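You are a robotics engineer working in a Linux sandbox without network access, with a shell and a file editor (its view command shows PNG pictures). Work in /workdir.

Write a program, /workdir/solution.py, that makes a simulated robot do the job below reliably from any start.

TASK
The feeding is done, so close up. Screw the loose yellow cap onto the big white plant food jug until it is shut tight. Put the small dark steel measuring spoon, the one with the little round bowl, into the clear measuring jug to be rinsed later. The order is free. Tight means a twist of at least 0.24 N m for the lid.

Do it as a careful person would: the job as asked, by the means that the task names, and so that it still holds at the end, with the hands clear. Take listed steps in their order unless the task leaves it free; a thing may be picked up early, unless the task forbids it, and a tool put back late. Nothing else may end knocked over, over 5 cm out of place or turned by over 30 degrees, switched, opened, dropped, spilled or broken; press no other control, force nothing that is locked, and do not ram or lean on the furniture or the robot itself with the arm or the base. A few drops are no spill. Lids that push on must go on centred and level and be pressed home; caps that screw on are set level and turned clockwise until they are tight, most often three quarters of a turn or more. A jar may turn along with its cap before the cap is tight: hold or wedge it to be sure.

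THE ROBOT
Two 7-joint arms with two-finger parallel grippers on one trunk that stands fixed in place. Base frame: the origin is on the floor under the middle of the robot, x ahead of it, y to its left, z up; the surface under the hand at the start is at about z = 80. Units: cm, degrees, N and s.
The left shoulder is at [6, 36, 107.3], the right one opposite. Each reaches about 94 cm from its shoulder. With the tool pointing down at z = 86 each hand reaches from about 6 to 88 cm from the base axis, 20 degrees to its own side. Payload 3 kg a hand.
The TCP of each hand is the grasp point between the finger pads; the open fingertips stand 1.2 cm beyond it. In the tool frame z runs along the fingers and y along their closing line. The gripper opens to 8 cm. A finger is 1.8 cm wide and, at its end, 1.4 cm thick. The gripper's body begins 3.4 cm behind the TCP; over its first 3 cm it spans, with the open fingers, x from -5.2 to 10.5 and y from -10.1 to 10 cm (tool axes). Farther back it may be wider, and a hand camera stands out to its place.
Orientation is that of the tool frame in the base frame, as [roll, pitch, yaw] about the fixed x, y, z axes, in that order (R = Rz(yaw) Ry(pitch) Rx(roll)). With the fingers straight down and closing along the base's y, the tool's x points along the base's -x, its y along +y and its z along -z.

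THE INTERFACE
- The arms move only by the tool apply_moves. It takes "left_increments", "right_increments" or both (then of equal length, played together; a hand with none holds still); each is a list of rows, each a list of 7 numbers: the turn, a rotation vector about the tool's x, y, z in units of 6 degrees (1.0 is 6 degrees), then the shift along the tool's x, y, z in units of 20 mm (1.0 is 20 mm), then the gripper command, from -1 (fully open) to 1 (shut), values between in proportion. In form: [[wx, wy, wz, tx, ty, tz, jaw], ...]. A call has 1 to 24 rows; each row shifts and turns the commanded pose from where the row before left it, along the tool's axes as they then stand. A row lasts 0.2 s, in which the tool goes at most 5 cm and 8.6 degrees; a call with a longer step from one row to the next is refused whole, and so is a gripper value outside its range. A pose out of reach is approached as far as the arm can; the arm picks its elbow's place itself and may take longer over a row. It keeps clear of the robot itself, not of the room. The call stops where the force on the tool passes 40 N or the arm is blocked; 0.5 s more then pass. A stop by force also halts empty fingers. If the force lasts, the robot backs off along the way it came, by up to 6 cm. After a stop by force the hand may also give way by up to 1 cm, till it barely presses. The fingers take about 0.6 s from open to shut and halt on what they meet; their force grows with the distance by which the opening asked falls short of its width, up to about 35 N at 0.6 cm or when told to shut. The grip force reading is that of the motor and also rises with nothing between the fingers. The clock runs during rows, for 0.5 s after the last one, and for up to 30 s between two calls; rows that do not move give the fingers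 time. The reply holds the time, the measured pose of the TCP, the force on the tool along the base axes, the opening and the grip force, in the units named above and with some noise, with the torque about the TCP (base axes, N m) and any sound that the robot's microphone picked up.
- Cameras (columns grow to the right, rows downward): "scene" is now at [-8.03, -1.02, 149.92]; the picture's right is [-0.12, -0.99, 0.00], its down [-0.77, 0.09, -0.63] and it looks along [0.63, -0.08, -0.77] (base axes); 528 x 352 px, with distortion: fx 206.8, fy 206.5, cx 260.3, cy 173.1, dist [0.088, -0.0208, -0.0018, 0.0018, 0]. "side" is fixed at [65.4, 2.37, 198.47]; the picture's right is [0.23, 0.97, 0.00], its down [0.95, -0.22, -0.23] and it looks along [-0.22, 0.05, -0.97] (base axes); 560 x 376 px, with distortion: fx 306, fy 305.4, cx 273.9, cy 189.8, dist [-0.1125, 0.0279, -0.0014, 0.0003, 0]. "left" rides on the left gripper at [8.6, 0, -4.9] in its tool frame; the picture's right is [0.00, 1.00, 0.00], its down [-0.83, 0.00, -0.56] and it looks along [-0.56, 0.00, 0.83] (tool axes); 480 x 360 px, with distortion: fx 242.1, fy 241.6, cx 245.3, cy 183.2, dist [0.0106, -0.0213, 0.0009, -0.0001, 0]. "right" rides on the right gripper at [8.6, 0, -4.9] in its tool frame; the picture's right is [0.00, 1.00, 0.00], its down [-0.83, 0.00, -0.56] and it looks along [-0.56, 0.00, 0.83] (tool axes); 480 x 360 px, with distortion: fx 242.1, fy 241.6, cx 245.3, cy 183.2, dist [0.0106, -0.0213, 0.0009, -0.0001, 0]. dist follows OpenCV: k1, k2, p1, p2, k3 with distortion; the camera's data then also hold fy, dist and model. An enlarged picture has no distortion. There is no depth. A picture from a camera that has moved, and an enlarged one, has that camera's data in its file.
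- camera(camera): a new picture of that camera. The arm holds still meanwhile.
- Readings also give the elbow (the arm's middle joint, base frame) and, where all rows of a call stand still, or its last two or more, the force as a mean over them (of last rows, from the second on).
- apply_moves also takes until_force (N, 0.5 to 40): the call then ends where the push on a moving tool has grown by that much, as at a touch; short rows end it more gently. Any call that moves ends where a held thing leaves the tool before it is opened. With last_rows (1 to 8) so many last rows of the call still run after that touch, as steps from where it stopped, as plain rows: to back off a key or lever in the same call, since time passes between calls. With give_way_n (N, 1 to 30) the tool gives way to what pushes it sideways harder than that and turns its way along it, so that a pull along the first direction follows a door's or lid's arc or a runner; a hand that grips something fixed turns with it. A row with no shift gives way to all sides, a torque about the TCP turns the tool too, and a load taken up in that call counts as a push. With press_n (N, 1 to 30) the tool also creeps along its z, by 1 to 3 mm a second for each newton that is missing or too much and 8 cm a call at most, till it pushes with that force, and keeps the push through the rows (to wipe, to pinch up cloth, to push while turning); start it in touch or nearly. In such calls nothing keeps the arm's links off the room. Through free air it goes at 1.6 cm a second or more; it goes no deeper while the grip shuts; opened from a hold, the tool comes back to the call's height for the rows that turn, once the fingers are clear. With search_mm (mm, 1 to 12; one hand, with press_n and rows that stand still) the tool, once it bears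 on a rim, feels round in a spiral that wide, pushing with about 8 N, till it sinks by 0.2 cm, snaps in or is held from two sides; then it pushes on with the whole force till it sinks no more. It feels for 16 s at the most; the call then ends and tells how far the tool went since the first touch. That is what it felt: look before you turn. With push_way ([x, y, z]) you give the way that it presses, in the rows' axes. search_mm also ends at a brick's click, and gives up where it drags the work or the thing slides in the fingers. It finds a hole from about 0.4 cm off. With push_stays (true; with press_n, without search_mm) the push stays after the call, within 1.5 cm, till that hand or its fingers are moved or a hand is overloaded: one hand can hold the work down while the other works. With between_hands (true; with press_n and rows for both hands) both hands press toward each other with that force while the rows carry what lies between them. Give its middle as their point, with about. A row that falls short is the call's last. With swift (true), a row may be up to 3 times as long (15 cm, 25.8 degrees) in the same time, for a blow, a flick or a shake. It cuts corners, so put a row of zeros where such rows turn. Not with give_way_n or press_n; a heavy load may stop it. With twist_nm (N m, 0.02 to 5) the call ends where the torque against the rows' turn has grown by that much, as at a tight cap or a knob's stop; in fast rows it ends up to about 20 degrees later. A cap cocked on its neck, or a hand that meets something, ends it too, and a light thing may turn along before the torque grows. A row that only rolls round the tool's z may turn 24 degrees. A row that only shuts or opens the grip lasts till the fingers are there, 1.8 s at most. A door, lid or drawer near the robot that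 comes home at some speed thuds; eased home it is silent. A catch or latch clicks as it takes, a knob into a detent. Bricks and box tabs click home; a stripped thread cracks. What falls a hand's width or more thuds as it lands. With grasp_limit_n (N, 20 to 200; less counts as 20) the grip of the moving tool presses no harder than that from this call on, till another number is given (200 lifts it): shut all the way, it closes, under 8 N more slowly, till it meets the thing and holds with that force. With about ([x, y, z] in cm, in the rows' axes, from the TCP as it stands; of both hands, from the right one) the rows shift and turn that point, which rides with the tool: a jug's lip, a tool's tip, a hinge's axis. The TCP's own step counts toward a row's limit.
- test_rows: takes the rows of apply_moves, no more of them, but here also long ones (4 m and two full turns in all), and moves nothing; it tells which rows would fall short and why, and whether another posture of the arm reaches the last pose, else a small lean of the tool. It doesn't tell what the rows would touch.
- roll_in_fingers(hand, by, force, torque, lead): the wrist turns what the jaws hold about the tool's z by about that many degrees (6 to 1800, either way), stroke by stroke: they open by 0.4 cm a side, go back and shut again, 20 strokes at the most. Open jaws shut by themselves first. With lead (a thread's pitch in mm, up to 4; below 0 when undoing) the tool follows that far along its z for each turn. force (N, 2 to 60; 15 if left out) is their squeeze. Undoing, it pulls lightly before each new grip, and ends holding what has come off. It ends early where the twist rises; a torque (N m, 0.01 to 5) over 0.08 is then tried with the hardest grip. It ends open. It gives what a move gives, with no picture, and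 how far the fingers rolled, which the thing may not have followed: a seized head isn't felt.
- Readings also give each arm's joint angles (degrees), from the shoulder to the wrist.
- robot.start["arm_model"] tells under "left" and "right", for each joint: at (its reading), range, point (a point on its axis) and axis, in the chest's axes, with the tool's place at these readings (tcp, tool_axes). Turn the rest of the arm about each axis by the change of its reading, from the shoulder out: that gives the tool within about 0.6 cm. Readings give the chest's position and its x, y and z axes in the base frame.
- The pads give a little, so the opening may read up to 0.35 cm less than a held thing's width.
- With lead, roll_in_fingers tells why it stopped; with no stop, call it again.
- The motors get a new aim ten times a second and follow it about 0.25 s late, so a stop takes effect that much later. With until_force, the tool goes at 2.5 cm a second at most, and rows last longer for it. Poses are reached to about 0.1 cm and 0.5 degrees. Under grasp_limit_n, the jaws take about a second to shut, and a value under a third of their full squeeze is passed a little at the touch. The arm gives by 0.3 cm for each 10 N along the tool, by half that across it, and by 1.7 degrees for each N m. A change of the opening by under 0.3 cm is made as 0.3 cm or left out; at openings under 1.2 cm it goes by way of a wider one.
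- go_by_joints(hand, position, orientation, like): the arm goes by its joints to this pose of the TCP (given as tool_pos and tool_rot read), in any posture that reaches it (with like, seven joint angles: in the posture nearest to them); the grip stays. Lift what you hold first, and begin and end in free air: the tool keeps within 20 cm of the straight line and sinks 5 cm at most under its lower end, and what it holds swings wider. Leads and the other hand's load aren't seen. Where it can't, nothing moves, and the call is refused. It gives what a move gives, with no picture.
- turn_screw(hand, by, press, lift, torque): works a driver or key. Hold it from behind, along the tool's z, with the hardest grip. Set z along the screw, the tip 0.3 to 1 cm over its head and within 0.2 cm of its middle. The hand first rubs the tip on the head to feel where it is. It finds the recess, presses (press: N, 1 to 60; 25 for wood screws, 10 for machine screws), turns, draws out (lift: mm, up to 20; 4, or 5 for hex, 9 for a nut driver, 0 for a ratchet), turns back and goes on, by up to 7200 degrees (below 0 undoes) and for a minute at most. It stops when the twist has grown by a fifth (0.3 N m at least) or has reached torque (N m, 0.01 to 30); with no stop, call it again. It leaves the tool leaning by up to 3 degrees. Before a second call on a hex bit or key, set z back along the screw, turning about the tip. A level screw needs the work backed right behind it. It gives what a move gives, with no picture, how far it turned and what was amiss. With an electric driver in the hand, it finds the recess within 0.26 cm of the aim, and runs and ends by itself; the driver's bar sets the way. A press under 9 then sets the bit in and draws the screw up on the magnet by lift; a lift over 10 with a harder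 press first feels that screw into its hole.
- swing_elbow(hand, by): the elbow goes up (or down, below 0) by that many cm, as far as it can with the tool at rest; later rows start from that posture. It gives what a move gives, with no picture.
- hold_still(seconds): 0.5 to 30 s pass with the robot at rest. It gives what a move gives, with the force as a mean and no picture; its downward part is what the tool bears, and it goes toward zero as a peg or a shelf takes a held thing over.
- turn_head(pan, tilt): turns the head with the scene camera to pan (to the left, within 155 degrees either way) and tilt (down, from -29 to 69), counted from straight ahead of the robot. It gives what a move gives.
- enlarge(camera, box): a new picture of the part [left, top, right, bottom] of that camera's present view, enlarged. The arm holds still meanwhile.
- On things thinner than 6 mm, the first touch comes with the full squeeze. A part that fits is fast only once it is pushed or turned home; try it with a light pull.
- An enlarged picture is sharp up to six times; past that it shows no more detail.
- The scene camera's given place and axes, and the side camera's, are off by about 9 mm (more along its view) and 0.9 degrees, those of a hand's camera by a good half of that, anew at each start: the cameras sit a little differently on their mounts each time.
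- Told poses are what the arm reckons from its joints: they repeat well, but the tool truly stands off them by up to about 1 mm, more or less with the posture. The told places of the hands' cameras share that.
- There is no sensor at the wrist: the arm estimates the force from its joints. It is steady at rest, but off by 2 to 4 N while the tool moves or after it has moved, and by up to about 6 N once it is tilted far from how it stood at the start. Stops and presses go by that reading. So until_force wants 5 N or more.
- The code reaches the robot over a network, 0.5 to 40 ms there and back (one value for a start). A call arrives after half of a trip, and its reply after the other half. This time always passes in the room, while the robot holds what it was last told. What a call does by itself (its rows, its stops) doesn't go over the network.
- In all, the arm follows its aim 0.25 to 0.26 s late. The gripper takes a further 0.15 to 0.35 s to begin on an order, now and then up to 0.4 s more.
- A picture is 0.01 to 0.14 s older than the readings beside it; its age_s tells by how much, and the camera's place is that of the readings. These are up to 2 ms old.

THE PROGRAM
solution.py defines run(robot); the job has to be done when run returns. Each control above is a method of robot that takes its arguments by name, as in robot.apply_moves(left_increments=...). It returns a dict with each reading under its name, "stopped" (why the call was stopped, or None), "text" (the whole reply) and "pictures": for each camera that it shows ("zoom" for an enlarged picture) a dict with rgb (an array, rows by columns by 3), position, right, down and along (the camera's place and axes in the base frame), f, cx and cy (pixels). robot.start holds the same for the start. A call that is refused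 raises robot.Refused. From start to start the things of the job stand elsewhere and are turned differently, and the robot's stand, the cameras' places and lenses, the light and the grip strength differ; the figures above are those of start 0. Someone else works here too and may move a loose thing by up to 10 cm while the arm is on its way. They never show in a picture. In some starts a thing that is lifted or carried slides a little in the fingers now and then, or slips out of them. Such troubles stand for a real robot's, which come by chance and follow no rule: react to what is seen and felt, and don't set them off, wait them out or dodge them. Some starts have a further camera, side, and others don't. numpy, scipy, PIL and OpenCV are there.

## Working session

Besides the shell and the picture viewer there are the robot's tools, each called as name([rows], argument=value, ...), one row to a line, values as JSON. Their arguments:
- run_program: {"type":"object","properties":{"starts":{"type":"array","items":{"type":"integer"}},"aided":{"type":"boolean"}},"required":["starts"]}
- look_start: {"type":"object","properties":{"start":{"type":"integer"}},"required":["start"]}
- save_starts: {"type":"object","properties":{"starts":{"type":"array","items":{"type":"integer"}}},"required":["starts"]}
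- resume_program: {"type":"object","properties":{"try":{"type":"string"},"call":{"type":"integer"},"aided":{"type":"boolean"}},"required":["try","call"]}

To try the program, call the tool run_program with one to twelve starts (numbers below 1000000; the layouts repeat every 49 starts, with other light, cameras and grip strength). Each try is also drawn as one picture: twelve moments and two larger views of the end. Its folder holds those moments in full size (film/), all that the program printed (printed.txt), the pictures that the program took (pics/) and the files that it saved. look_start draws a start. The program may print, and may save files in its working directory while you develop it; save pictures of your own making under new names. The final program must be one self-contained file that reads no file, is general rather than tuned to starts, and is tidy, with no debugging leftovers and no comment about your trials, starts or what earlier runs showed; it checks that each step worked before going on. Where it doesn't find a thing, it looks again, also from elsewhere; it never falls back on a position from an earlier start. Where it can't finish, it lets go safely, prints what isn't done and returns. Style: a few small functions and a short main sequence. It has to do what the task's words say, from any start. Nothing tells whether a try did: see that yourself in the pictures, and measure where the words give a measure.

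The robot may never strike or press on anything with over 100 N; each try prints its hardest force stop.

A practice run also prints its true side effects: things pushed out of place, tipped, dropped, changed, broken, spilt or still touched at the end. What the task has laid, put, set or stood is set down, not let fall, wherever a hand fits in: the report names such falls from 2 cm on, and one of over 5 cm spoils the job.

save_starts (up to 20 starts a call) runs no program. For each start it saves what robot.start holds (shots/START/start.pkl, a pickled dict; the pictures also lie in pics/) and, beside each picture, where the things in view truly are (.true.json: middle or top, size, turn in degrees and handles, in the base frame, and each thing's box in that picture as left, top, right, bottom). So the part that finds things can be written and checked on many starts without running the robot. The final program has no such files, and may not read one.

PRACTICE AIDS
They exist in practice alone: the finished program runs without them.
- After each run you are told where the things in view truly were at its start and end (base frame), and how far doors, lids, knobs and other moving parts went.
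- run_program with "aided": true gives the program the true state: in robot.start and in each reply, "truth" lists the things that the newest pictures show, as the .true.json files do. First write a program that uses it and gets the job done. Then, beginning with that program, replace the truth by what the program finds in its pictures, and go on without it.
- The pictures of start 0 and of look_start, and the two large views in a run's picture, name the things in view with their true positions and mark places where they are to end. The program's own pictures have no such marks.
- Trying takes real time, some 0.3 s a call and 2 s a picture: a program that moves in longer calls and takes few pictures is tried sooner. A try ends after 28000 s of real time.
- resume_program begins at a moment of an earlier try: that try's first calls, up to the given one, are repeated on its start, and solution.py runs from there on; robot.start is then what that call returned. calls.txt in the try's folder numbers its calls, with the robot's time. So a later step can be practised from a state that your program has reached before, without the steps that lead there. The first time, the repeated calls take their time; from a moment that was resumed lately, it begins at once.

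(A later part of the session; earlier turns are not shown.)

```bash
cd /workdir && for s in 3 7; do echo == $s; cut -c1-260 runs/016_start$s/notes.txt; done
```

```text
== 3
    TRUTH plant food jug [27.0, -0.5, 93.4] yaw 169.0 tilt 0
    TRUTH measuring spoon [76.0, 10.6, 80.4] yaw -25.0 tilt 10
    TRUTH measuring jug [57.1, 26.5, 87.3] yaw -90.0 tilt 1
1 go_by_joints go<travel<park<lookouts t=3.1 left [35.95, 50.0, 134.99] [-179.9, -19.8, 179.8] w=8.01 F=[1.5, 0.1, -1.0] T=[0.02, 0.07, 0.01]  
2 go_by_joints go<travel<park<lookouts t=5.2 right [36.01, -50.05, 134.95] [179.8, -20.0, 180.0] w=8.01 F=[-1.7, 1.9, -0.6] T=[-0.12, -0.3, 0.04]  
3 turn_head lookouts<survey<pick_up_spoon<rinse_spoon<attempt
4 camera head_view<lookouts<survey<pick_up_spoon<rinse_spoon
5 enlarge head_view<lookouts<survey<pick_up_spoon<rinse_spoon
    find jug [26.52 -0.1   4.  ] 0.49 ERR [-0.48  0.4 ] yaw 169.0
    find beaker [58.45 28.66  0.  ] 0.30 ERR [1.35 0.66] yaw -90.0
    find spoon [ 81.46   9.47 335.5 ] 0.46 ERR [1.74 0.6 ] yaw -25.0
6 go_by_joints go<travel<hand_views<inspect t=10.8 right [27.76, 2.18, 119.95] [-180.0, -26.2, -119.7] w=8.01 F=[-0.8, 1.6, -0.9] T=[-0.11, -0.09, 0.08]  
    TRUTH lid [40.0, 15.0, 81.1] yaw -90.0 tilt 0
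7 camera view<hand_views<inspect<pick_up_spoon<rinse_spoon
    find neck [26.89 -0.6   0.  ] 0.54 ERR [-0.11 -0.1 ] yaw 169.0
8 go_by_joints go<travel<park<travel t=13.8 right [35.96, -50.09, 134.99] [179.8, -19.9, -180.0] w=8.01 F=[-1.1, 4.4, -0.4] T=[-0.35, -0.14, 0.01]  
9 go_by_joints go<travel<hand_views<inspect t=16.3 left [59.28, 28.67, 119.98] [180.0, -26.0, 172.2] w=8.01 F=[0.3, -0.3, 0.8] T=[-0.22, -0.18, -0.04]  
10 camera view<hand_views<inspect<pick_up_spoon<rinse_spoon
    find beaker [56.91 27.65  0.  ] 0.42 ERR [-0.19 -0.35] yaw -90.0
11 go_by_joints go<travel<hand_views<inspect t=18.1 left [57.62, 17.87, 120.05] [180.0, 5.0, 160.9] w=8.01 F=[0.6, 1.3, -0.2] T=[-0.11, -0.07, 0.19]  
12 camera view<hand_views<inspect<pick_up_spoon<rinse_spoon
    find spoon [ 78.95   8.81 334.88] 0.50 ERR [-0.76 -0.06] yaw -25.0
    choose ('left', Posture(position=array([71.71, 12.21, 81.45]), heading=np.float64(334.875), lean=10, swing=0)) 0.79
13 go_by_joints go<travel<pick_up_spoon<rinse_spoon t=19.8 left [71.74, 12.3, 106.01] [179.8, 9.9, 154.8] w=8.01 F=[-0.7, 0.7, -1.0] T=[-0.24, -0.03, 0.21]  
14 apply_moves slide<move t=22.7 left [71.6, 12.07, 90.41] [-179.7, 10.1, 154.9] w=8.01 F=[-0.1, 1.8, 0.2] T=[-0.1, -0.12, -0.15]  
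    move left [-1.1  -0.02  1.3   0.15 -0.69 -0.18  0.45]
15 camera view<confirm<pick_up_spoon<rinse_spoon<attempt
    find spoon [ 79.61   8.81 335.  ] 0.43 ERR [-0.11 -0.06] yaw -25.0
16 apply_moves grip<pick_up_spoon<rinse_spoon t=24.1 left [71.7, 12.08, 90.4] [-179.7, 10.1, 154.9] w=3.99 F=[-0.1, 1.5, 0.2] T=[-0.13, 0.06, -0.08]  
17 apply_moves slide<move t=25.4 left [72.34, 12.21, 84.01] [179.8, 9.8, 154.8] w=3.99 F=[0.4, 0.2, -0.5] T=[-0.14, -0.04, -0.14]  
    move left [-0.84  0.03  0.87 -0.15 -1.41  0.37  0.76]
18 apply_moves slide<touch t=28.1 left [72.33, 12.19, 81.39] [-179.9, 9.9, 155.2] w=3.99 F=[1.1, 0.2, 1.8] T=[-0.06, 0.09, 0.15] stopped in row 11 (left hand): the force on the tool changed by as much as was asked; the commanded pose now lies on the row's line
    touch 81.39
19 apply_moves slide<move t=28.8 left [72.33, 12.19, 81.5] [179.9, 10.4, 155.1] w=3.99 F=[1.1, 0.4, 0.5] T=[-0.13, -0.05, -0.04]  
    move left [-0.84 -0.11  0.85  0.45 -1.35 -0.79  1.02]
20 apply_moves grip<pick_up_spoon<rinse_spoon t=30.1 left [72.33, 12.19, 81.51] [179.9, 10.5, 155.1] w=1.83 F=[1.2, 0.2, 0.7] T=[-0.13, -0.05, -0.05]  
    width 1.83
21 camera view<pick_up_spoon<rinse_spoon<attempt
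22 apply_moves slide<move t=32.6 left [72.35, 12.23, 90.6] [-179.9, 10.0, 155.2] w=1.83 F=[-0.1, 1.6, -2.1] T=[-0.09, 0.0, -0.13]  
    TRUTH measuring spoon [76.0, 10.6, 89.5] yaw -24.0 tilt 10
    move left [-1.24 -0.01  1.4  -0.07 -1.08  0.03  0.77]
23 camera view<pick_up_spoon<rinse_spoon<attempt
24 apply_moves slide<move t=34.4 left [72.5, 12.19, 105.99] [-179.9, 9.9, 155.2] w=1.83 F=[0.0, 0.3, -0.5] T=[0.04, -0.09, -0.06]  
    TRUTH measuring spoon [76.2, 10.6, 104.9] yaw -24.0 tilt 9
    move left [-1.63  0.32  1.89 -0.58 -0.82  0.32  0.4 ]
25 go_by_joints go<travel<hand_views<inspect t=36.4 left [57.76, 27.56, 120.07] [-179.8, -26.0, 170.6] w=1.83 F=[0.9, -0.6, -0.4] T=[-0.09, -0.13, 0.11]  
    TRUTH measuring spoon [60.3, 27.2, 116.8] yaw -8.0 tilt 27
26 camera view<hand_views<inspect<put_spoon_in_beaker<rinse_spoon
    find beaker [56.9  27.71  0.  ] 0.38 ERR [-0.2  -0.29] yaw -90.0
    choose ('left', Posture(position=array([54.98, 29.31, 99.5 ]), heading=np.float64(-39.779763453076946), lean=-48, swing=0.0)) 3.80
27 go_by_joints go<travel<put_spoon_in_beaker<rinse_spoon t=37.8 left [54.97, 29.29, 107.5] [179.8, -58.1, 140.5] w=1.83 F=[0.8, -0.9, 1.3] T=[-0.11, 0.05, 0.15]  
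    TRUTH measuring spoon [55.4, 29.1, 103.4] yaw -37.0 tilt 59
28 camera head_view<put_spoon_in_beaker<rinse_spoon<attempt
29 enlarge head_view<put_spoon_in_beaker<rinse_spoon<attempt
30 apply_moves slide<move t=39.1 left [54.96, 29.32, 100.55] [-179.6, -57.9, 139.7] w=1.83 F=[-0.5, -0.5, 0.2] T=[-0.18, -0.27, 0.07]  
    TRUTH measuring spoon [55.4, 29.1, 96.4] yaw -38.0 tilt 58
    move left [-0.99 -0.09  1.16  0.1  -0.32 -0.01  0.01]
31 apply_moves slide<put_spoon_in_beaker t=41.8 left [55.03, 29.35, 95.46] [179.8, -48.1, 140.2] w=1.83 F=[1.1, -0.6, 1.0] T=[-0.21, -0.06, 0.04]  
    TRUTH measuring spoon [56.0, 28.7, 91.5] yaw -38.0 tilt 49
32 camera view<put_spoon_in_beaker<rinse_spoon<attempt
33 camera head_view<put_spoon_in_beaker<rinse_spoon<attempt
34 enlarge head_view<put_spoon_in_beaker<rinse_spoon<attempt
35 apply_moves grip<put_spoon_in_beaker<rinse_spoon t=43.2 left [55.03, 29.34, 95.47] [179.8, -48.1, 140.2] w=3.03 F=[1.1, -0.6, 1.2] T=[-0.2, -0.07, 0.04]  
    TRUTH measuring spoon [56.0, 29.4, 85.2] yaw -46.0 tilt 48
36 apply_moves slide<move t=45.1 left [54.97, 29.29, 107.5] [179.9, -47.8, 140.6] w=3.03 F=[1.3, 0.5, -0.4] T=[-0.05, -0.06, 0.23]  
    move left [-1.71 -0.11  1.93  0.07 -0.14  0.06  0.69]
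37 apply_moves grip<put_spoon_in_beaker<rinse_spoon t=46.4 left [54.96, 29.29, 107.5] [179.9, -47.9, 140.6] w=8.01 F=[1.4, 0.5, -0.4] T=[-0.06, -0.06, 0.27]  
38 go_by_joints go<travel<hand_views<rinse_spoon t=47.7 left [56.96, 27.77, 120.05] [-179.8, -26.1, 170.7] w=8.01 F=[1.4, -0.9, -1.8] T=[-0.11, 0.07, 0.09]  
39 camera view<hand_views<rinse_spoon<attempt
40 go_by_joints go<travel<park<rinse_spoon t=50.0 left [36.12, 49.97, 134.98] [-179.8, -20.2, 179.9] w=8.01 F=[1.3, -0.6, 1.4] T=[-0.12, 0.07, 0.07]  
41 camera head_view<rinse_spoon<attempt
42 enlarge head_view<rinse_spoon<attempt
43 turn_head lookouts<survey<pick_up_cap<close_jug<attempt
44 camera head_view<lookouts<survey<pick_up_cap<close_jug
45 enlarge head_view<lookouts<survey<pick_up_cap<close_jug
    find jug [26.53 -0.1   4.  ] 0.49 ERR [-0.47  0.4 ] yaw 169.0
    find cap [40.59 15.69  0.  ] 0.62 ERR [0.59 0.69] yaw -90.0
46 go_by_joints go<travel<hand_views<inspect t=54.9 right [27.78, 2.17, 119.92] [-179.6, -26.1, -120.0] w=8.01 F=[-0.1, 0.4, 0.3] T=[-0.03, -0.14, 0.04]  
47 camera view<hand_views<inspect<pick_up_cap<close_jug
    find neck [26.9  -0.63  0.  ] 0.55 ERR [-0.1  -0.13] yaw 169.0
48 go_by_joints go<travel<park<travel t=57.9 right [35.95, -50.03, 135.04] [179.7, -20.0, 179.9] w=8.01 F=[0.1, 1.5, -2.9] T=[-0.1, 0.03, 0.08]  
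49 go_by_joints go<travel<hand_views<inspect t=60.8 left [39.86, 16.12, 120.06] [180.0, -25.7, 149.8] w=8.01 F=[0.9, 0.4, 1.5] T=[-0.06, -0.3, 0.05]  
50 camera view<hand_views<inspect<pick_up_cap<close_jug
    find cap [39.36 15.01  0.  ] 0.45 ERR [-0.64  0.01] yaw -90.0
    choose ('left', Posture(position=array([39.36, 15.01, 81.6 ]), heading=np.float64(7.836106515941751), lean=0, swing=25)) 3.23
51 apply_moves slide<move t=62.1 left [39.83, 16.15, 123.98] [180.0, -25.6, 149.8] w=8.01 F=[0.7, 0.8, -0.2] T=[-0.05, -0.07, 0.19]  
    move left [-0.19 -0.14  0.23  0.12  0.03 -0.07 -0.07]
52 go_by_joints go<travel<pick_up_cap<close_jug t=67.6 left [39.37, 15.06, 124.02] [179.8, 0.0, -172.1] w=8.01 F=[-0.8, 0.1, -2.0] T=[-0.07, -0.21, -0.04]  
53 apply_moves slide<move t=71.7 left [39.42, 14.9, 88.52] [-179.8, -0.2, -172.1] w=8.01 F=[-0.1, 0.6, 1.1] T=[-0.18, -0.2, 0.07]  
    move left [-14.25 -13.93  17.8    1.89  24.27  -7.43 -17.01]
54 camera view<confirm<pick_up_cap<close_jug<attempt
    find cap [39.82 14.87  0.  ] 0.50 ERR [-0.18 -0.13] yaw -90.0
55 apply_moves slide<move t=72.8 left [39.83, 14.8, 84.64] [179.8, 0.1, -172.1] w=8.01 F=[0.5, 0.8, 0.9] T=[-0.16, 0.17, 0.01]  
    move left [-28.23 -30.36  40.98   2.85  65.88  -8.82 -46.41]
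56 apply_moves slide<touch t=74.5 left [39.83, 14.87, 83.42] [179.8, 0.1, -172.1] w=8.01 F=[-0.6, 0.6, 1.4] T=[-0.17, 0.0, -0.06] stopped in row 6 (left hand): the arm was blocked; the commanded pose is now the measured one 
    TROUBLE the hand met something above the cap
57 apply_moves grip<attempt t=75.5 left [39.82, 14.88, 83.42] [179.8, 0.2, -172.1] w=8.01 F=[-0.6, 0.7, 1.5] T=[-0.18, 0.0, -0.07]  
58 apply_moves grip<attempt t=76.3 right [35.98, -50.01, 135.03] [179.8, -20.0, -180.0] w=8.01 F=[0.0, 1.5, -0.9] T=[-0.03, -0.15, 0.12]  
59 apply_moves slide<move t=79.2 left [39.81, 14.85, 112.07] [-180.0, 0.2, -172.2] w=8.01 F=[0.7, 0.8, -1.2] T=[-0.27, -0.05, 0.21]  
    move left [ 5.47  2.67 -4.04 -0.39 -3.49  1.76  3.04]
60 go_by_joints go<travel<park<lookouts t=84.1 left [36.03, 50.01, 135.01] [180.0, -20.1, -180.0] w=8.01 F=[1.3, 1.8, -0.8] T=[-0.26, 0.01, 0.08]  
61 turn_head lookouts<survey<pick_up_cap<close_jug<attempt
62 camera head_view<lookouts<survey<pick_up_cap<close_jug
63 enlarge head_view<lookouts<survey<pick_up_cap<close_jug
    find jug [26.53 -0.1   4.  ] 0.48 ERR [-0.47  0.4 ] yaw 169.0
    find cap [40.59 15.69  0.  ] 0.62 ERR [0.59 0.69] yaw -90.0
64 go_by_joints go<travel<hand_views<inspect t=88.9 right [27.79, 2.16, 119.98] [-180.0, -26.2, -119.8] w=8.01 F=[0.3, 1.6, -1.6] T=[-0.19, -0.05, -0.09]  
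65 camera view<hand_views<inspect<pick_up_cap<close_jug
    find neck [26.95 -0.6   0.  ] 0.54 ERR [-0.05 -0.1 ] yaw 169.0
66 go_by_joints go<travel<park<travel t=92.0 right [35.98, -50.0, 134.97] [-179.8, -20.0, 179.9] w=8.01 F=[-0.5, 2.2, 1.0] T=[-0.23, -0.21, 0.15]  
67 go_by_joints go<travel<hand_views<inspect t=94.0 left [39.84, 16.11, 119.98] [179.9, -26.1, 149.6] w=8.01 F=[0.7, 0.3, 1.3] T=[-0.11, -0.18, 0.03]  
68 camera view<hand_views<inspect<pick_up_cap<close_jug
    find cap [39.36 14.88  0.  ] 0.44 ERR [-0.64 -0.12] yaw -90.0
    choose ('left', Posture(position=array([39.36, 14.88, 81.6 ]), heading=np.float64(7.673775494286005), lean=0, swing=25)) 3.09
69 apply_moves slide<move t=95.3 left [39.85, 16.17, 124.09] [180.0, -26.0, 149.7] w=8.01 F=[0.8, -0.9, -0.5] T=[-0.1, 0.08, 0.03]  
    move left [-0.46 -0.1   0.33 -0.03  0.11  0.03  0.01]
70 go_by_joints go<travel<pick_up_cap<close_jug t=100.2 left [39.34, 14.92, 124.04] [-179.9, -0.2, -172.4] w=8.01 F=[0.8, 1.4, 0.4] T=[-0.17, -0.09, 0.03]  
71 apply_moves slide<move t=104.3 left [39.53, 15.0, 88.49] [-179.9, 0.2, -172.3] w=8.01 F=[-1.2, 0.2, 0.9] T=[-0.01, -0.26, 0.07]  
    move left [-15.05 -14.11  18.29   2.11  23.84  -7.74 -16.99]
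72 camera view<confirm<pick_up_cap<close_jug<attempt
    find cap [39.85 14.85  0.  ] 0.51 ERR [-0.15 -0.15] yaw -90.0
73 apply_moves slide<move t=105.2 left [39.82, 14.87, 84.71] [179.7, -0.3, -172.3] w=8.01 F=[-0.9, 1.0, 1.1] T=[-0.37, -0.15, 0.11]  
    move left [-28.14 -30.17  40.67   2.81  65.55  -8.24 -46.33]
74 apply_moves slide<touch t=107.8 left [40.17, 15.66, 84.25] [179.9, 0.0, -172.1] w=8.01 F=[0.3, -0.4, -1.2] T=[-0.09, -0.04, -0.02] stopped in row 7 (left hand): the arm was blocked (forearm on something outside); the commanded pose is now the measured one 
    TROUBLE the hand met something above the cap
75 apply_moves grip<attempt t=108.7 left [40.19, 15.69, 84.25] [179.9, 0.0, -172.1] w=8.01 F=[0.5, -0.2, -1.2] T=[-0.12, -0.02, -0.03]  
76 apply_moves grip<attempt t=109.6 right [35.97, -50.01, 134.97] [-179.8, -20.0, 180.0] w=8.01 F=[0.5, 2.2, -0.4] T=[-0.14, -0.05, 0.28]  
77 apply_moves slide<move t=112.4 left [40.16, 15.7, 111.93] [180.0, -0.1, -172.1] w=8.01 F=[0.0, -0.6, -0.3] T=[-0.14, 0.03, 0.11]  
    move left [ 6.6   3.19 -4.94 -0.36 -4.19  2.02  3.72]
78 go_by_joints go<travel<park<lookouts t=117.1 left [35.97, 50.03, 135.05] [180.0, -19.9, -180.0] w=8.01 F=[1.4, 0.2, -1.8] T=[-0.15, 0.2, 0.0]  
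79 turn_head lookouts<survey<pick_up_cap<close_jug<attempt
80 camera head_view<lookouts<survey<pick_up_cap<close_jug
81 enlarge head_view<lookouts<survey<pick_up_cap<close_jug
    find jug [ 26.58  -0.09 172.  ] 0.48 ERR [-0.52  0.41] yaw 169.0
    find cap [40.59 15.69  0.  ] 0.62 ERR [0.59 0.69] yaw -90.0
82 go_by_joints go<travel<hand_views<inspect t=122.0 right [27.82, 2.21, 119.99] [-179.8, -26.0, -120.2] w=8.01 F=[-1.2, 0.4, -1.7] T=[-0.06, -0.2, 0.07]  
83 camera view<hand_views<inspect<pick_up_cap<close_jug
    find neck [26.99 -0.56  0.  ] 0.55 ERR [-0.11 -0.06] yaw 169.0
84 go_by_joints go<travel<park<travel t=125.0 right [35.97, -50.02, 134.99] [-179.9, -19.9, -179.9] w=8.01 F=[-0.8, 2.0, 0.4] T=[-0.1, -0.13, 0.14]  
85 go_by_joints go<travel<hand_views<inspect t=127.1 left [39.86, 16.13, 119.96] [-180.0, -26.1, 149.5] w=8.01 F=[0.2, 1.5, 1.0] T=[-0.51, -0.14, 0.05]  
86 camera view<hand_views<inspect<pick_up_cap<close_jug
    find cap [39.39 14.95  0.  ] 0.44 ERR [-0.61 -0.05] yaw -90.0
    choose ('left', Posture(position=array([39.39, 14.95, 81.6 ]), heading=np.float64(7.781885120797817), lean=0, swing=25)) 3.23
87 apply_moves slide<move t=128.4 left [39.88, 16.2, 124.09] [-179.9, -25.9, 149.5] w=8.01 F=[0.4, 0.3, -0.1] T=[-0.21, -0.02, 0.13]  
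    move left [-0.94 -0.21  0.73  0.08  0.14 -0.07 -0.21]
88 go_by_joints go<travel<pick_up_cap<close_jug t=133.2 left [39.39, 15.02, 124.07] [-180.0, -0.2, -172.0] w=8.01 F=[-0.5, 0.6, -1.7] T=[0.0, -0.08, 0.04]  
89 apply_moves slide<move t=137.3 left [39.5, 15.05, 88.55] [-179.9, 0.2, -172.4] w=8.01 F=[-0.1, 0.7, 1.4] T=[-0.14, 0.2, -0.1]  
    move left [-16.14 -14.21  19.49   2.2   24.14  -7.74 -17.39]
90 camera view<confirm<pick_up_cap<close_jug<attempt
    find cap [39.83 14.88  0.  ] 0.53 ERR [-0.17 -0.12] yaw -90.0
91 apply_moves slide<move t=138.5 left [39.9, 14.81, 84.59] [179.9, -0.2, -172.5] w=8.01 F=[0.1, 1.2, 0.7] T=[-0.33, 0.02, 0.15]  
    move left [-28.72 -30.86  41.69   2.56  67.67  -8.43 -48.14]
92 apply_moves slide<touch t=140.0 left [39.84, 14.88, 83.44] [179.9, -0.2, -171.9] w=8.01 F=[0.0, 1.5, 1.1] T=[-0.37, -0.05, 0.03] stopped in row 6 (left hand): the arm was blocked (forearm on something outside); the commanded pose is now the measured one 
    TROUBLE the hand met something above the cap
93 apply_moves grip<attempt t=140.9 left [39.84, 14.88, 83.45] [179.9, -0.2, -171.9] w=8.01 F=[-0.1, 1.4, 1.1] T=[-0.36, -0.07, 0.0]  
94 apply_moves grip<attempt t=141.8 right [35.96, -50.0, 135.0] [-179.9, -20.0, -179.8] w=8.01 F=[-2.8, -0.2, 1.8] T=[0.01, -0.44, 0.08]  
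95 apply_moves slide<move t=144.8 left [39.85, 14.88, 111.97] [-179.9, -0.1, -172.0] w=8.01 F=[0.0, 1.4, -0.8] T=[-0.13, -0.07, 0.01]  
    move left [ 5.78  2.95 -4.25 -0.27 -3.75  1.56  3.28]
96 go_by_joints go<travel<park t=149.4 left [35.99, 50.01, 135.02] [-179.7, -20.1, -180.0] w=8.01 F=[2.0, 0.0, -1.4] T=[-0.06, 0.08, 0.02]  
97 camera head_view<<module><_run_code
98 enlarge head_view<<module><_run_code
== 7
    TRUTH plant food jug [43.2, 0.3, 93.4] yaw -27.0 tilt 0
    TRUTH measuring spoon [76.0, 10.6, 80.4] yaw -25.0 tilt 10
    TRUTH measuring jug [57.1, 26.5, 87.3] yaw -90.0 tilt 1
1 go_by_joints go<travel<park<lookouts t=3.3 left [35.97, 50.0, 134.99] [-180.0, -19.8, -180.0] w=8.0 F=[1.1, -0.7, 0.5] T=[0.35, 0.13, -0.11]  
2 go_by_joints go<travel<park<lookouts t=5.5 right [35.99, -50.06, 135.04] [-179.9, -20.1, 179.8] w=8.0 F=[-1.0, 1.7, -0.2] T=[-0.15, -0.18, 0.02]  
3 turn_head lookouts<survey<pick_up_spoon<rinse_spoon<attempt
4 camera head_view<lookouts<survey<pick_up_spoon<rinse_spoon
5 enlarge head_view<lookouts<survey<pick_up_spoon<rinse_spoon
    find jug [ 42.09   0.69 156.  ] 0.48 ERR [-1.11  0.39] yaw -27.0
    find beaker [57.61 28.95  0.  ] 0.33 ERR [0.51 0.95] yaw -90.0
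    find spoon [ 81.18  10.32 336.88] 0.44 ERR [1.46 1.46] yaw -25.0
6 go_by_joints go<travel<hand_views<inspect t=10.6 left [43.88, -1.12, 119.97] [179.7, -25.9, 135.8] w=8.0 F=[-0.3, 0.4, 0.4] T=[0.03, 0.18, -0.08]  
    TRUTH lid [40.0, 15.0, 81.1] yaw -90.0 tilt 0
7 camera view<hand_views<inspect<pick_up_spoon<rinse_spoon
    find neck [42.99  0.39  0.  ] 0.54 ERR [-0.21  0.09] yaw -27.0
8 go_by_joints go<travel<hand_views<inspect t=12.6 left [58.49, 28.89, 119.97] [-179.7, -26.2, 172.1] w=8.0 F=[0.6, -0.8, 0.1] T=[0.25, 0.12, -0.08]  
9 camera view<hand_views<inspect<pick_up_spoon<rinse_spoon
    find beaker [56.95 27.53  0.  ] 0.48 ERR [-0.15 -0.47] yaw -90.0
10 go_by_joints go<travel<hand_views<inspect t=14.4 left [69.71, 14.18, 120.02] [179.8, -10.1, 161.3] w=8.0 F=[0.6, -0.2, -0.3] T=[0.04, 0.24, -0.1]  
11 camera view<hand_views<inspect<pick_up_spoon<rinse_spoon
    find spoon [ 79.27   8.46 334.5 ] 0.53 ERR [-0.44 -0.41] yaw -25.0
    choose ('left', Posture(position=array([72.05, 11.91, 81.45]), heading=np.float64(334.5), lean=10, swing=0)) 1.06
12 go_by_joints go<travel<pick_up_spoon<rinse_spoon t=16.6 left [72.04, 11.86, 106.02] [-179.9, 9.9, 154.7] w=8.0 F=[2.4, 1.3, -0.1] T=[0.03, 0.4, -0.03]  
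13 apply_moves slide<move t=18.7 left [72.06, 12.01, 90.46] [180.0, 10.1, 154.4] w=8.0 F=[1.1, 0.7, 0.8] T=[-0.11, 0.24, -0.07]  
    move left [-1.53 -0.01  1.58  0.02 -1.31 -0.07  0.59]
14 camera view<confirm<pick_up_spoon<rinse_spoon<attempt
    find spoon [ 79.95   8.62 334.12] 0.39 ERR [ 0.24 -0.24] yaw -25.0
15 apply_moves grip<pick_up_spoon<rinse_spoon t=20.1 left [72.07, 12.0, 90.42] [180.0, 10.0, 154.4] w=3.99 F=[1.3, 1.0, 0.5] T=[-0.14, 0.25, -0.07]  
16 apply_moves slide<move t=21.4 left [72.85, 12.1, 83.94] [180.0, 10.0, 154.4] w=3.99 F=[1.5, 0.6, 0.4] T=[-0.02, 0.42, 0.02]  
    move left [-1.33  0.22  1.5  -0.32 -1.8   0.03  1.36]
17 apply_moves slide<touch t=24.2 left [72.74, 12.15, 81.41] [180.0, 10.0, 153.9] w=3.99 F=[0.5, 0.2, 0.4] T=[0.07, 0.18, 0.0] stopped in row 11 (left hand): the force on the tool changed by as much as was asked; the commanded pose now lies on the row's line, 
    touch 81.41
18 apply_moves slide<move t=24.9 left [72.75, 12.14, 81.49] [180.0, 10.0, 153.9] w=3.99 F=[0.9, -0.4, -0.5] T=[0.15, 0.21, -0.04]  
    move left [-1.53  0.11  1.59  0.09 -1.94 -0.07  0.94]
19 apply_moves grip<pick_up_spoon<rinse_spoon t=26.4 left [72.74, 12.15, 81.49] [180.0, 10.0, 153.9] w=1.89 F=[0.9, -0.5, -0.3] T=[0.15, 0.23, -0.03]  
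    width 1.89
20 camera view<pick_up_spoon<rinse_spoon<attempt
21 apply_moves slide<move t=28.2 left [72.76, 12.14, 87.53] [180.0, 10.1, 154.4] w=0.0 F=[1.6, 0.2, -0.8] T=[0.13, 0.22, -0.02] stopped in row 7 (left hand): the held thing left the tool; the commanded pose is now the measured one 
    TRUTH measuring spoon [74.6, 11.5, 80.4] yaw -26.0 tilt 10
    TROUBLE the left hand did not get through
22 apply_moves grip<attempt t=29.9 left [72.76, 12.15, 87.52] [180.0, 10.1, 154.4] w=8.0 F=[1.7, 0.2, -0.9] T=[0.12, 0.24, -0.01]  
23 apply_moves grip<attempt t=30.8 right [36.01, -50.01, 135.01] [-179.9, -20.2, 179.8] w=8.0 F=[0.0, 0.9, 0.8] T=[-0.11, -0.08, 0.19]  
24 apply_moves slide<move t=32.8 left [72.71, 12.13, 106.01] [180.0, 10.1, 154.4] w=8.0 F=[1.7, 0.6, -1.0] T=[-0.01, 0.2, -0.09]  
    move left [-2.13 -0.03  2.55  0.02 -1.28  0.04  0.73]
25 go_by_joints go<travel<park<lookouts t=35.2 left [35.99, 50.05, 134.99] [-180.0, -19.8, 179.9] w=8.0 F=[1.9, -0.9, 0.1] T=[0.38, 0.27, -0.07]  
26 turn_head lookouts<survey<pick_up_spoon<rinse_spoon<attempt
27 camera head_view<lookouts<survey<pick_up_spoon<rinse_spoon
28 enlarge head_view<lookouts<survey<pick_up_spoon<rinse_spoon
    find jug [ 42.09   0.69 156.  ] 0.47 ERR [-1.11  0.39] yaw -27.0
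    find beaker [57.63 28.98  0.  ] 0.33 ERR [0.53 0.98] yaw -90.0
    find spoon [ 79.68  11.04 335.25] 0.45 ERR [1.39 1.34] yaw -26.0
29 go_by_joints go<travel<hand_views<inspect t=40.0 left [43.88, -1.19, 119.99] [179.9, -26.0, 135.7] w=8.0 F=[-0.3, -0.3, 0.1] T=[0.1, 0.11, -0.03]  
30 camera view<hand_views<inspect<pick_up_spoon<rinse_spoon
    find neck [42.98  0.42  0.  ] 0.54 ERR [-0.22  0.12] yaw -27.0
31 go_by_joints go<travel<hand_views<inspect t=42.6 left [58.51, 28.73, 119.98] [179.9, -26.3, 172.2] w=8.0 F=[0.9, 0.4, -0.2] T=[0.12, 0.29, -0.06]  
32 camera view<hand_views<inspect<pick_up_spoon<rinse_spoon
    find beaker [56.93 27.55  0.  ] 0.47 ERR [-0.17 -0.45] yaw -90.0
33 go_by_joints go<travel<hand_views<inspect t=44.1 left [68.21, 14.69, 119.98] [-179.9, -10.0, 161.1] w=8.0 F=[1.0, 0.0, 0.5] T=[0.03, 0.36, 0.04]  
34 camera view<hand_views<inspect<pick_up_spoon<rinse_spoon
    find spoon [ 77.83   9.33 333.38] 0.51 ERR [-0.46 -0.37] yaw -26.0
    choose None 0.30
    TROUBLE there is no room for the hand
35 apply_moves grip<attempt t=45.8 left [68.17, 14.94, 119.98] [-179.8, -9.9, 161.2] w=8.0 F=[1.0, -0.4, 0.4] T=[0.12, 0.31, 0.08]  
36 apply_moves grip<attempt t=46.7 right [36.01, -50.02, 134.98] [-179.9, -20.2, 179.8] w=8.0 F=[-0.1, 1.1, -0.3] T=[-0.06, -0.04, 0.12]  
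37 go_by_joints go<travel<park<lookouts t=48.9 left [35.96, 50.03, 135.0] [-179.8, -19.8, 179.9] w=8.0 F=[0.8, -1.2, -0.7] T=[0.36, 0.08, -0.07]  
38 turn_head lookouts<survey<pick_up_spoon<rinse_spoon<attempt
39 camera head_view<lookouts<survey<pick_up_spoon<rinse_spoon
40 enlarge head_view<lookouts<survey<pick_up_spoon<rinse_spoon
    find jug [ 42.09   0.69 156.  ] 0.48 ERR [-1.11  0.39] yaw -27.0
    find beaker [57.61 28.96  0.  ] 0.33 ERR [0.51 0.96] yaw -90.0
    find spoon [ 79.68  11.04 335.25] 0.45 ERR [1.39 1.34] yaw -26.0
41 go_by_joints go<travel<hand_views<inspect t=53.9 left [43.87, -1.18, 119.98] [179.8, -26.0, 135.8] w=8.0 F=[0.7, -0.5, -0.1] T=[0.3, 0.23, -0.02]  
42 camera view<hand_views<inspect<pick_up_spoon<rinse_spoon
    find neck [42.99  0.38  0.  ] 0.54 ERR [-0.21  0.08] yaw -27.0
43 go_by_joints go<travel<hand_views<inspect t=55.9 left [58.45, 28.87, 119.99] [179.9, -25.9, 172.3] w=8.0 F=[0.4, -1.1, 0.2] T=[0.22, 0.07, -0.06]  
44 camera view<hand_views<inspect<pick_up_spoon<rinse_spoon
    find beaker [56.97 27.55  0.  ] 0.47 ERR [-0.13 -0.45] yaw -90.0
45 go_by_joints go<travel<hand_views<inspect t=57.4 left [68.17, 14.93, 120.02] [179.9, -10.1, 161.5] w=8.0 F=[0.5, 0.1, 0.1] T=[0.05, 0.2, -0.05]  
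46 camera view<hand_views<inspect<pick_up_spoon<rinse_spoon
    find spoon [ 77.88   9.32 333.25] 0.48 ERR [-0.41 -0.39] yaw -26.0
    choose None 0.30
    TROUBLE there is no room for the hand
47 apply_moves grip<attempt t=58.4 left [68.15, 14.92, 120.0] [-180.0, -10.1, 161.5] w=8.0 F=[-0.1, 0.0, -1.3] T=[0.09, 0.17, -0.04]  
48 apply_moves grip<attempt t=59.3 right [36.0, -50.02, 134.99] [-179.9, -20.2, 179.8] w=8.0 F=[-1.4, 1.4, -0.1] T=[-0.13, -0.13, 0.12]  
49 go_by_joints go<travel<park<lookouts t=62.2 left [36.08, 49.95, 135.05] [-179.9, -20.0, 179.7] w=8.0 F=[1.2, -0.5, -0.9] T=[0.26, 0.16, -0.12]  
50 turn_head lookouts<survey<pick_up_cap<close_jug<attempt
51 camera head_view<lookouts<survey<pick_up_cap<close_jug
52 enlarge head_view<lookouts<survey<pick_up_cap<close_jug
    find jug [ 42.09   0.69 156.  ] 0.48 ERR [-1.11  0.39] yaw -27.0
    find cap [39.99 15.76  0.  ] 0.63 ERR [-0.01  0.76] yaw -90.0
53 go_by_joints go<travel<hand_views<inspect t=67.4 left [43.91, -1.02, 120.0] [-179.8, -26.0, 135.6] w=8.0 F=[0.8, 0.0, 0.6] T=[0.04, 0.06, -0.07]  
54 camera view<hand_views<inspect<pick_up_cap<close_jug
    find neck [42.99  0.4   0.  ] 0.56 ERR [-0.21  0.1 ] yaw -27.0
55 go_by_joints go<travel<hand_views<inspect t=69.2 left [39.23, 16.25, 120.02] [-179.8, -25.8, 149.3] w=8.0 F=[0.7, -0.7, 0.3] T=[0.25, 0.02, -0.15]  
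56 camera view<hand_views<inspect<pick_up_cap<close_jug
    find cap [39.4  14.69  0.  ] 0.49 ERR [-0.6  -0.31] yaw -90.0
    choose ('left', Posture(position=array([39.4 , 14.69, 81.6 ]), heading=np.float64(-112.54666299855518), lean=10, swing=25)) 2.10
57 apply_moves slide<move t=71.9 left [39.24, 16.27, 130.02] [179.7, -25.8, 149.5] w=8.0 F=[0.5, -0.2, 0.1] T=[0.17, 0.09, -0.13]  
    move left [-0.35 -0.02  0.34 -0.11 -0.24  0.03 -0.01]
58 go_by_joints go<travel<pick_up_cap<close_jug t=76.9 left [39.44, 14.73, 130.03] [179.9, 10.0, 67.3] w=8.0 F=[1.3, -0.3, -0.6] T=[0.14, 0.14, 0.02]  
59 apply_moves slide<move t=81.6 left [39.41, 14.73, 88.65] [-179.9, 10.1, 67.8] w=8.0 F=[1.9, 0.8, -1.1] T=[-0.01, 0.27, 0.01]  
    move left [ -9.12 -10.88  13.45   1.18  24.07  -3.21 -16.9 ]
60 camera view<confirm<pick_up_cap<close_jug<attempt
    find cap [40.05 15.28  0.  ] 0.44 ERR [0.05 0.28] yaw -90.0
61 apply_moves slide<move t=82.8 left [40.04, 15.14, 84.65] [179.7, 10.0, 67.1] w=8.0 F=[1.5, -0.5, -0.3] T=[0.08, 0.25, 0.03]  
    move left [ 12.42 -13.47  -4.71   1.82  36.17  -4.44 -25.95]
62 apply_moves slide<touch t=85.5 left [40.04, 15.39, 81.57] [-179.8, 9.9, 67.6] w=8.0 F=[1.0, -0.6, 0.3] T=[0.17, 0.21, -0.01]  
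63 apply_moves grip<pick_up_cap<close_jug t=87.3 left [40.04, 15.4, 81.57] [-179.8, 9.9, 67.6] w=4.72 F=[1.2, -0.5, 0.2] T=[0.16, 0.22, -0.01]  
    width 4.72
64 camera view<pick_up_cap<close_jug<attempt
65 apply_moves slide<move t=89.4 left [40.07, 15.25, 88.59] [-179.7, 9.9, 67.7] w=4.72 F=[2.0, -0.4, -0.6] T=[0.19, 0.26, -0.15]  
    TRUTH lid [40.0, 14.9, 88.2] yaw -90.0 tilt 0
    move left [-11.22 -13.33  16.55   1.03  28.82  -3.13 -20.2 ]
    choose ('left', Posture(position=array([ 42.99,   0.4 , 112.8 ]), heading=np.float64(-43.903370027608744), lean=10, swing=0.0)) 4.30
66 apply_moves slide<move t=92.5 left [39.87, 15.32, 124.07] [180.0, 9.8, 67.6] w=4.72 F=[2.6, -0.1, -2.2] T=[0.07, 0.41, -0.15]  
    TRUTH lid [39.8, 15.0, 123.7] yaw -90.0 tilt 0
    move left [ 4.48  2.07 -2.59  0.01 -2.62  0.69  2.61]
67 go_by_joints REFUSED it found no way there; nothing moved
    TROUBLE it found no way there; nothing moved
68 apply_moves grip<attempt t=93.4 right [36.0, -49.99, 135.02] [-179.9, -20.2, 179.8] w=8.0 F=[-0.5, 0.3, 0.8] T=[-0.01, -0.1, 0.16]  
69 go_by_joints REFUSED it found no way there; nothing moved
    TROUBLE it found no way there; nothing moved
70 apply_moves grip<attempt t=94.3 right [36.0, -49.99, 135.02] [-179.9, -20.2, 179.8] w=8.0 F=[-0.5, 0.3, 0.8] T=[-0.02, -0.11, 0.17]  
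71 go_by_joints REFUSED it found no way there; nothing moved
    TROUBLE it found no way there; nothing moved
72 apply_moves grip<attempt t=95.3 right [36.0, -49.99, 135.02] [-179.9, -20.2, 179.8] w=8.0 F=[-0.6, 0.3, 0.8] T=[-0.02, -0.11, 0.17]  
73 go_by_joints REFUSED it found no way there; nothing moved
```

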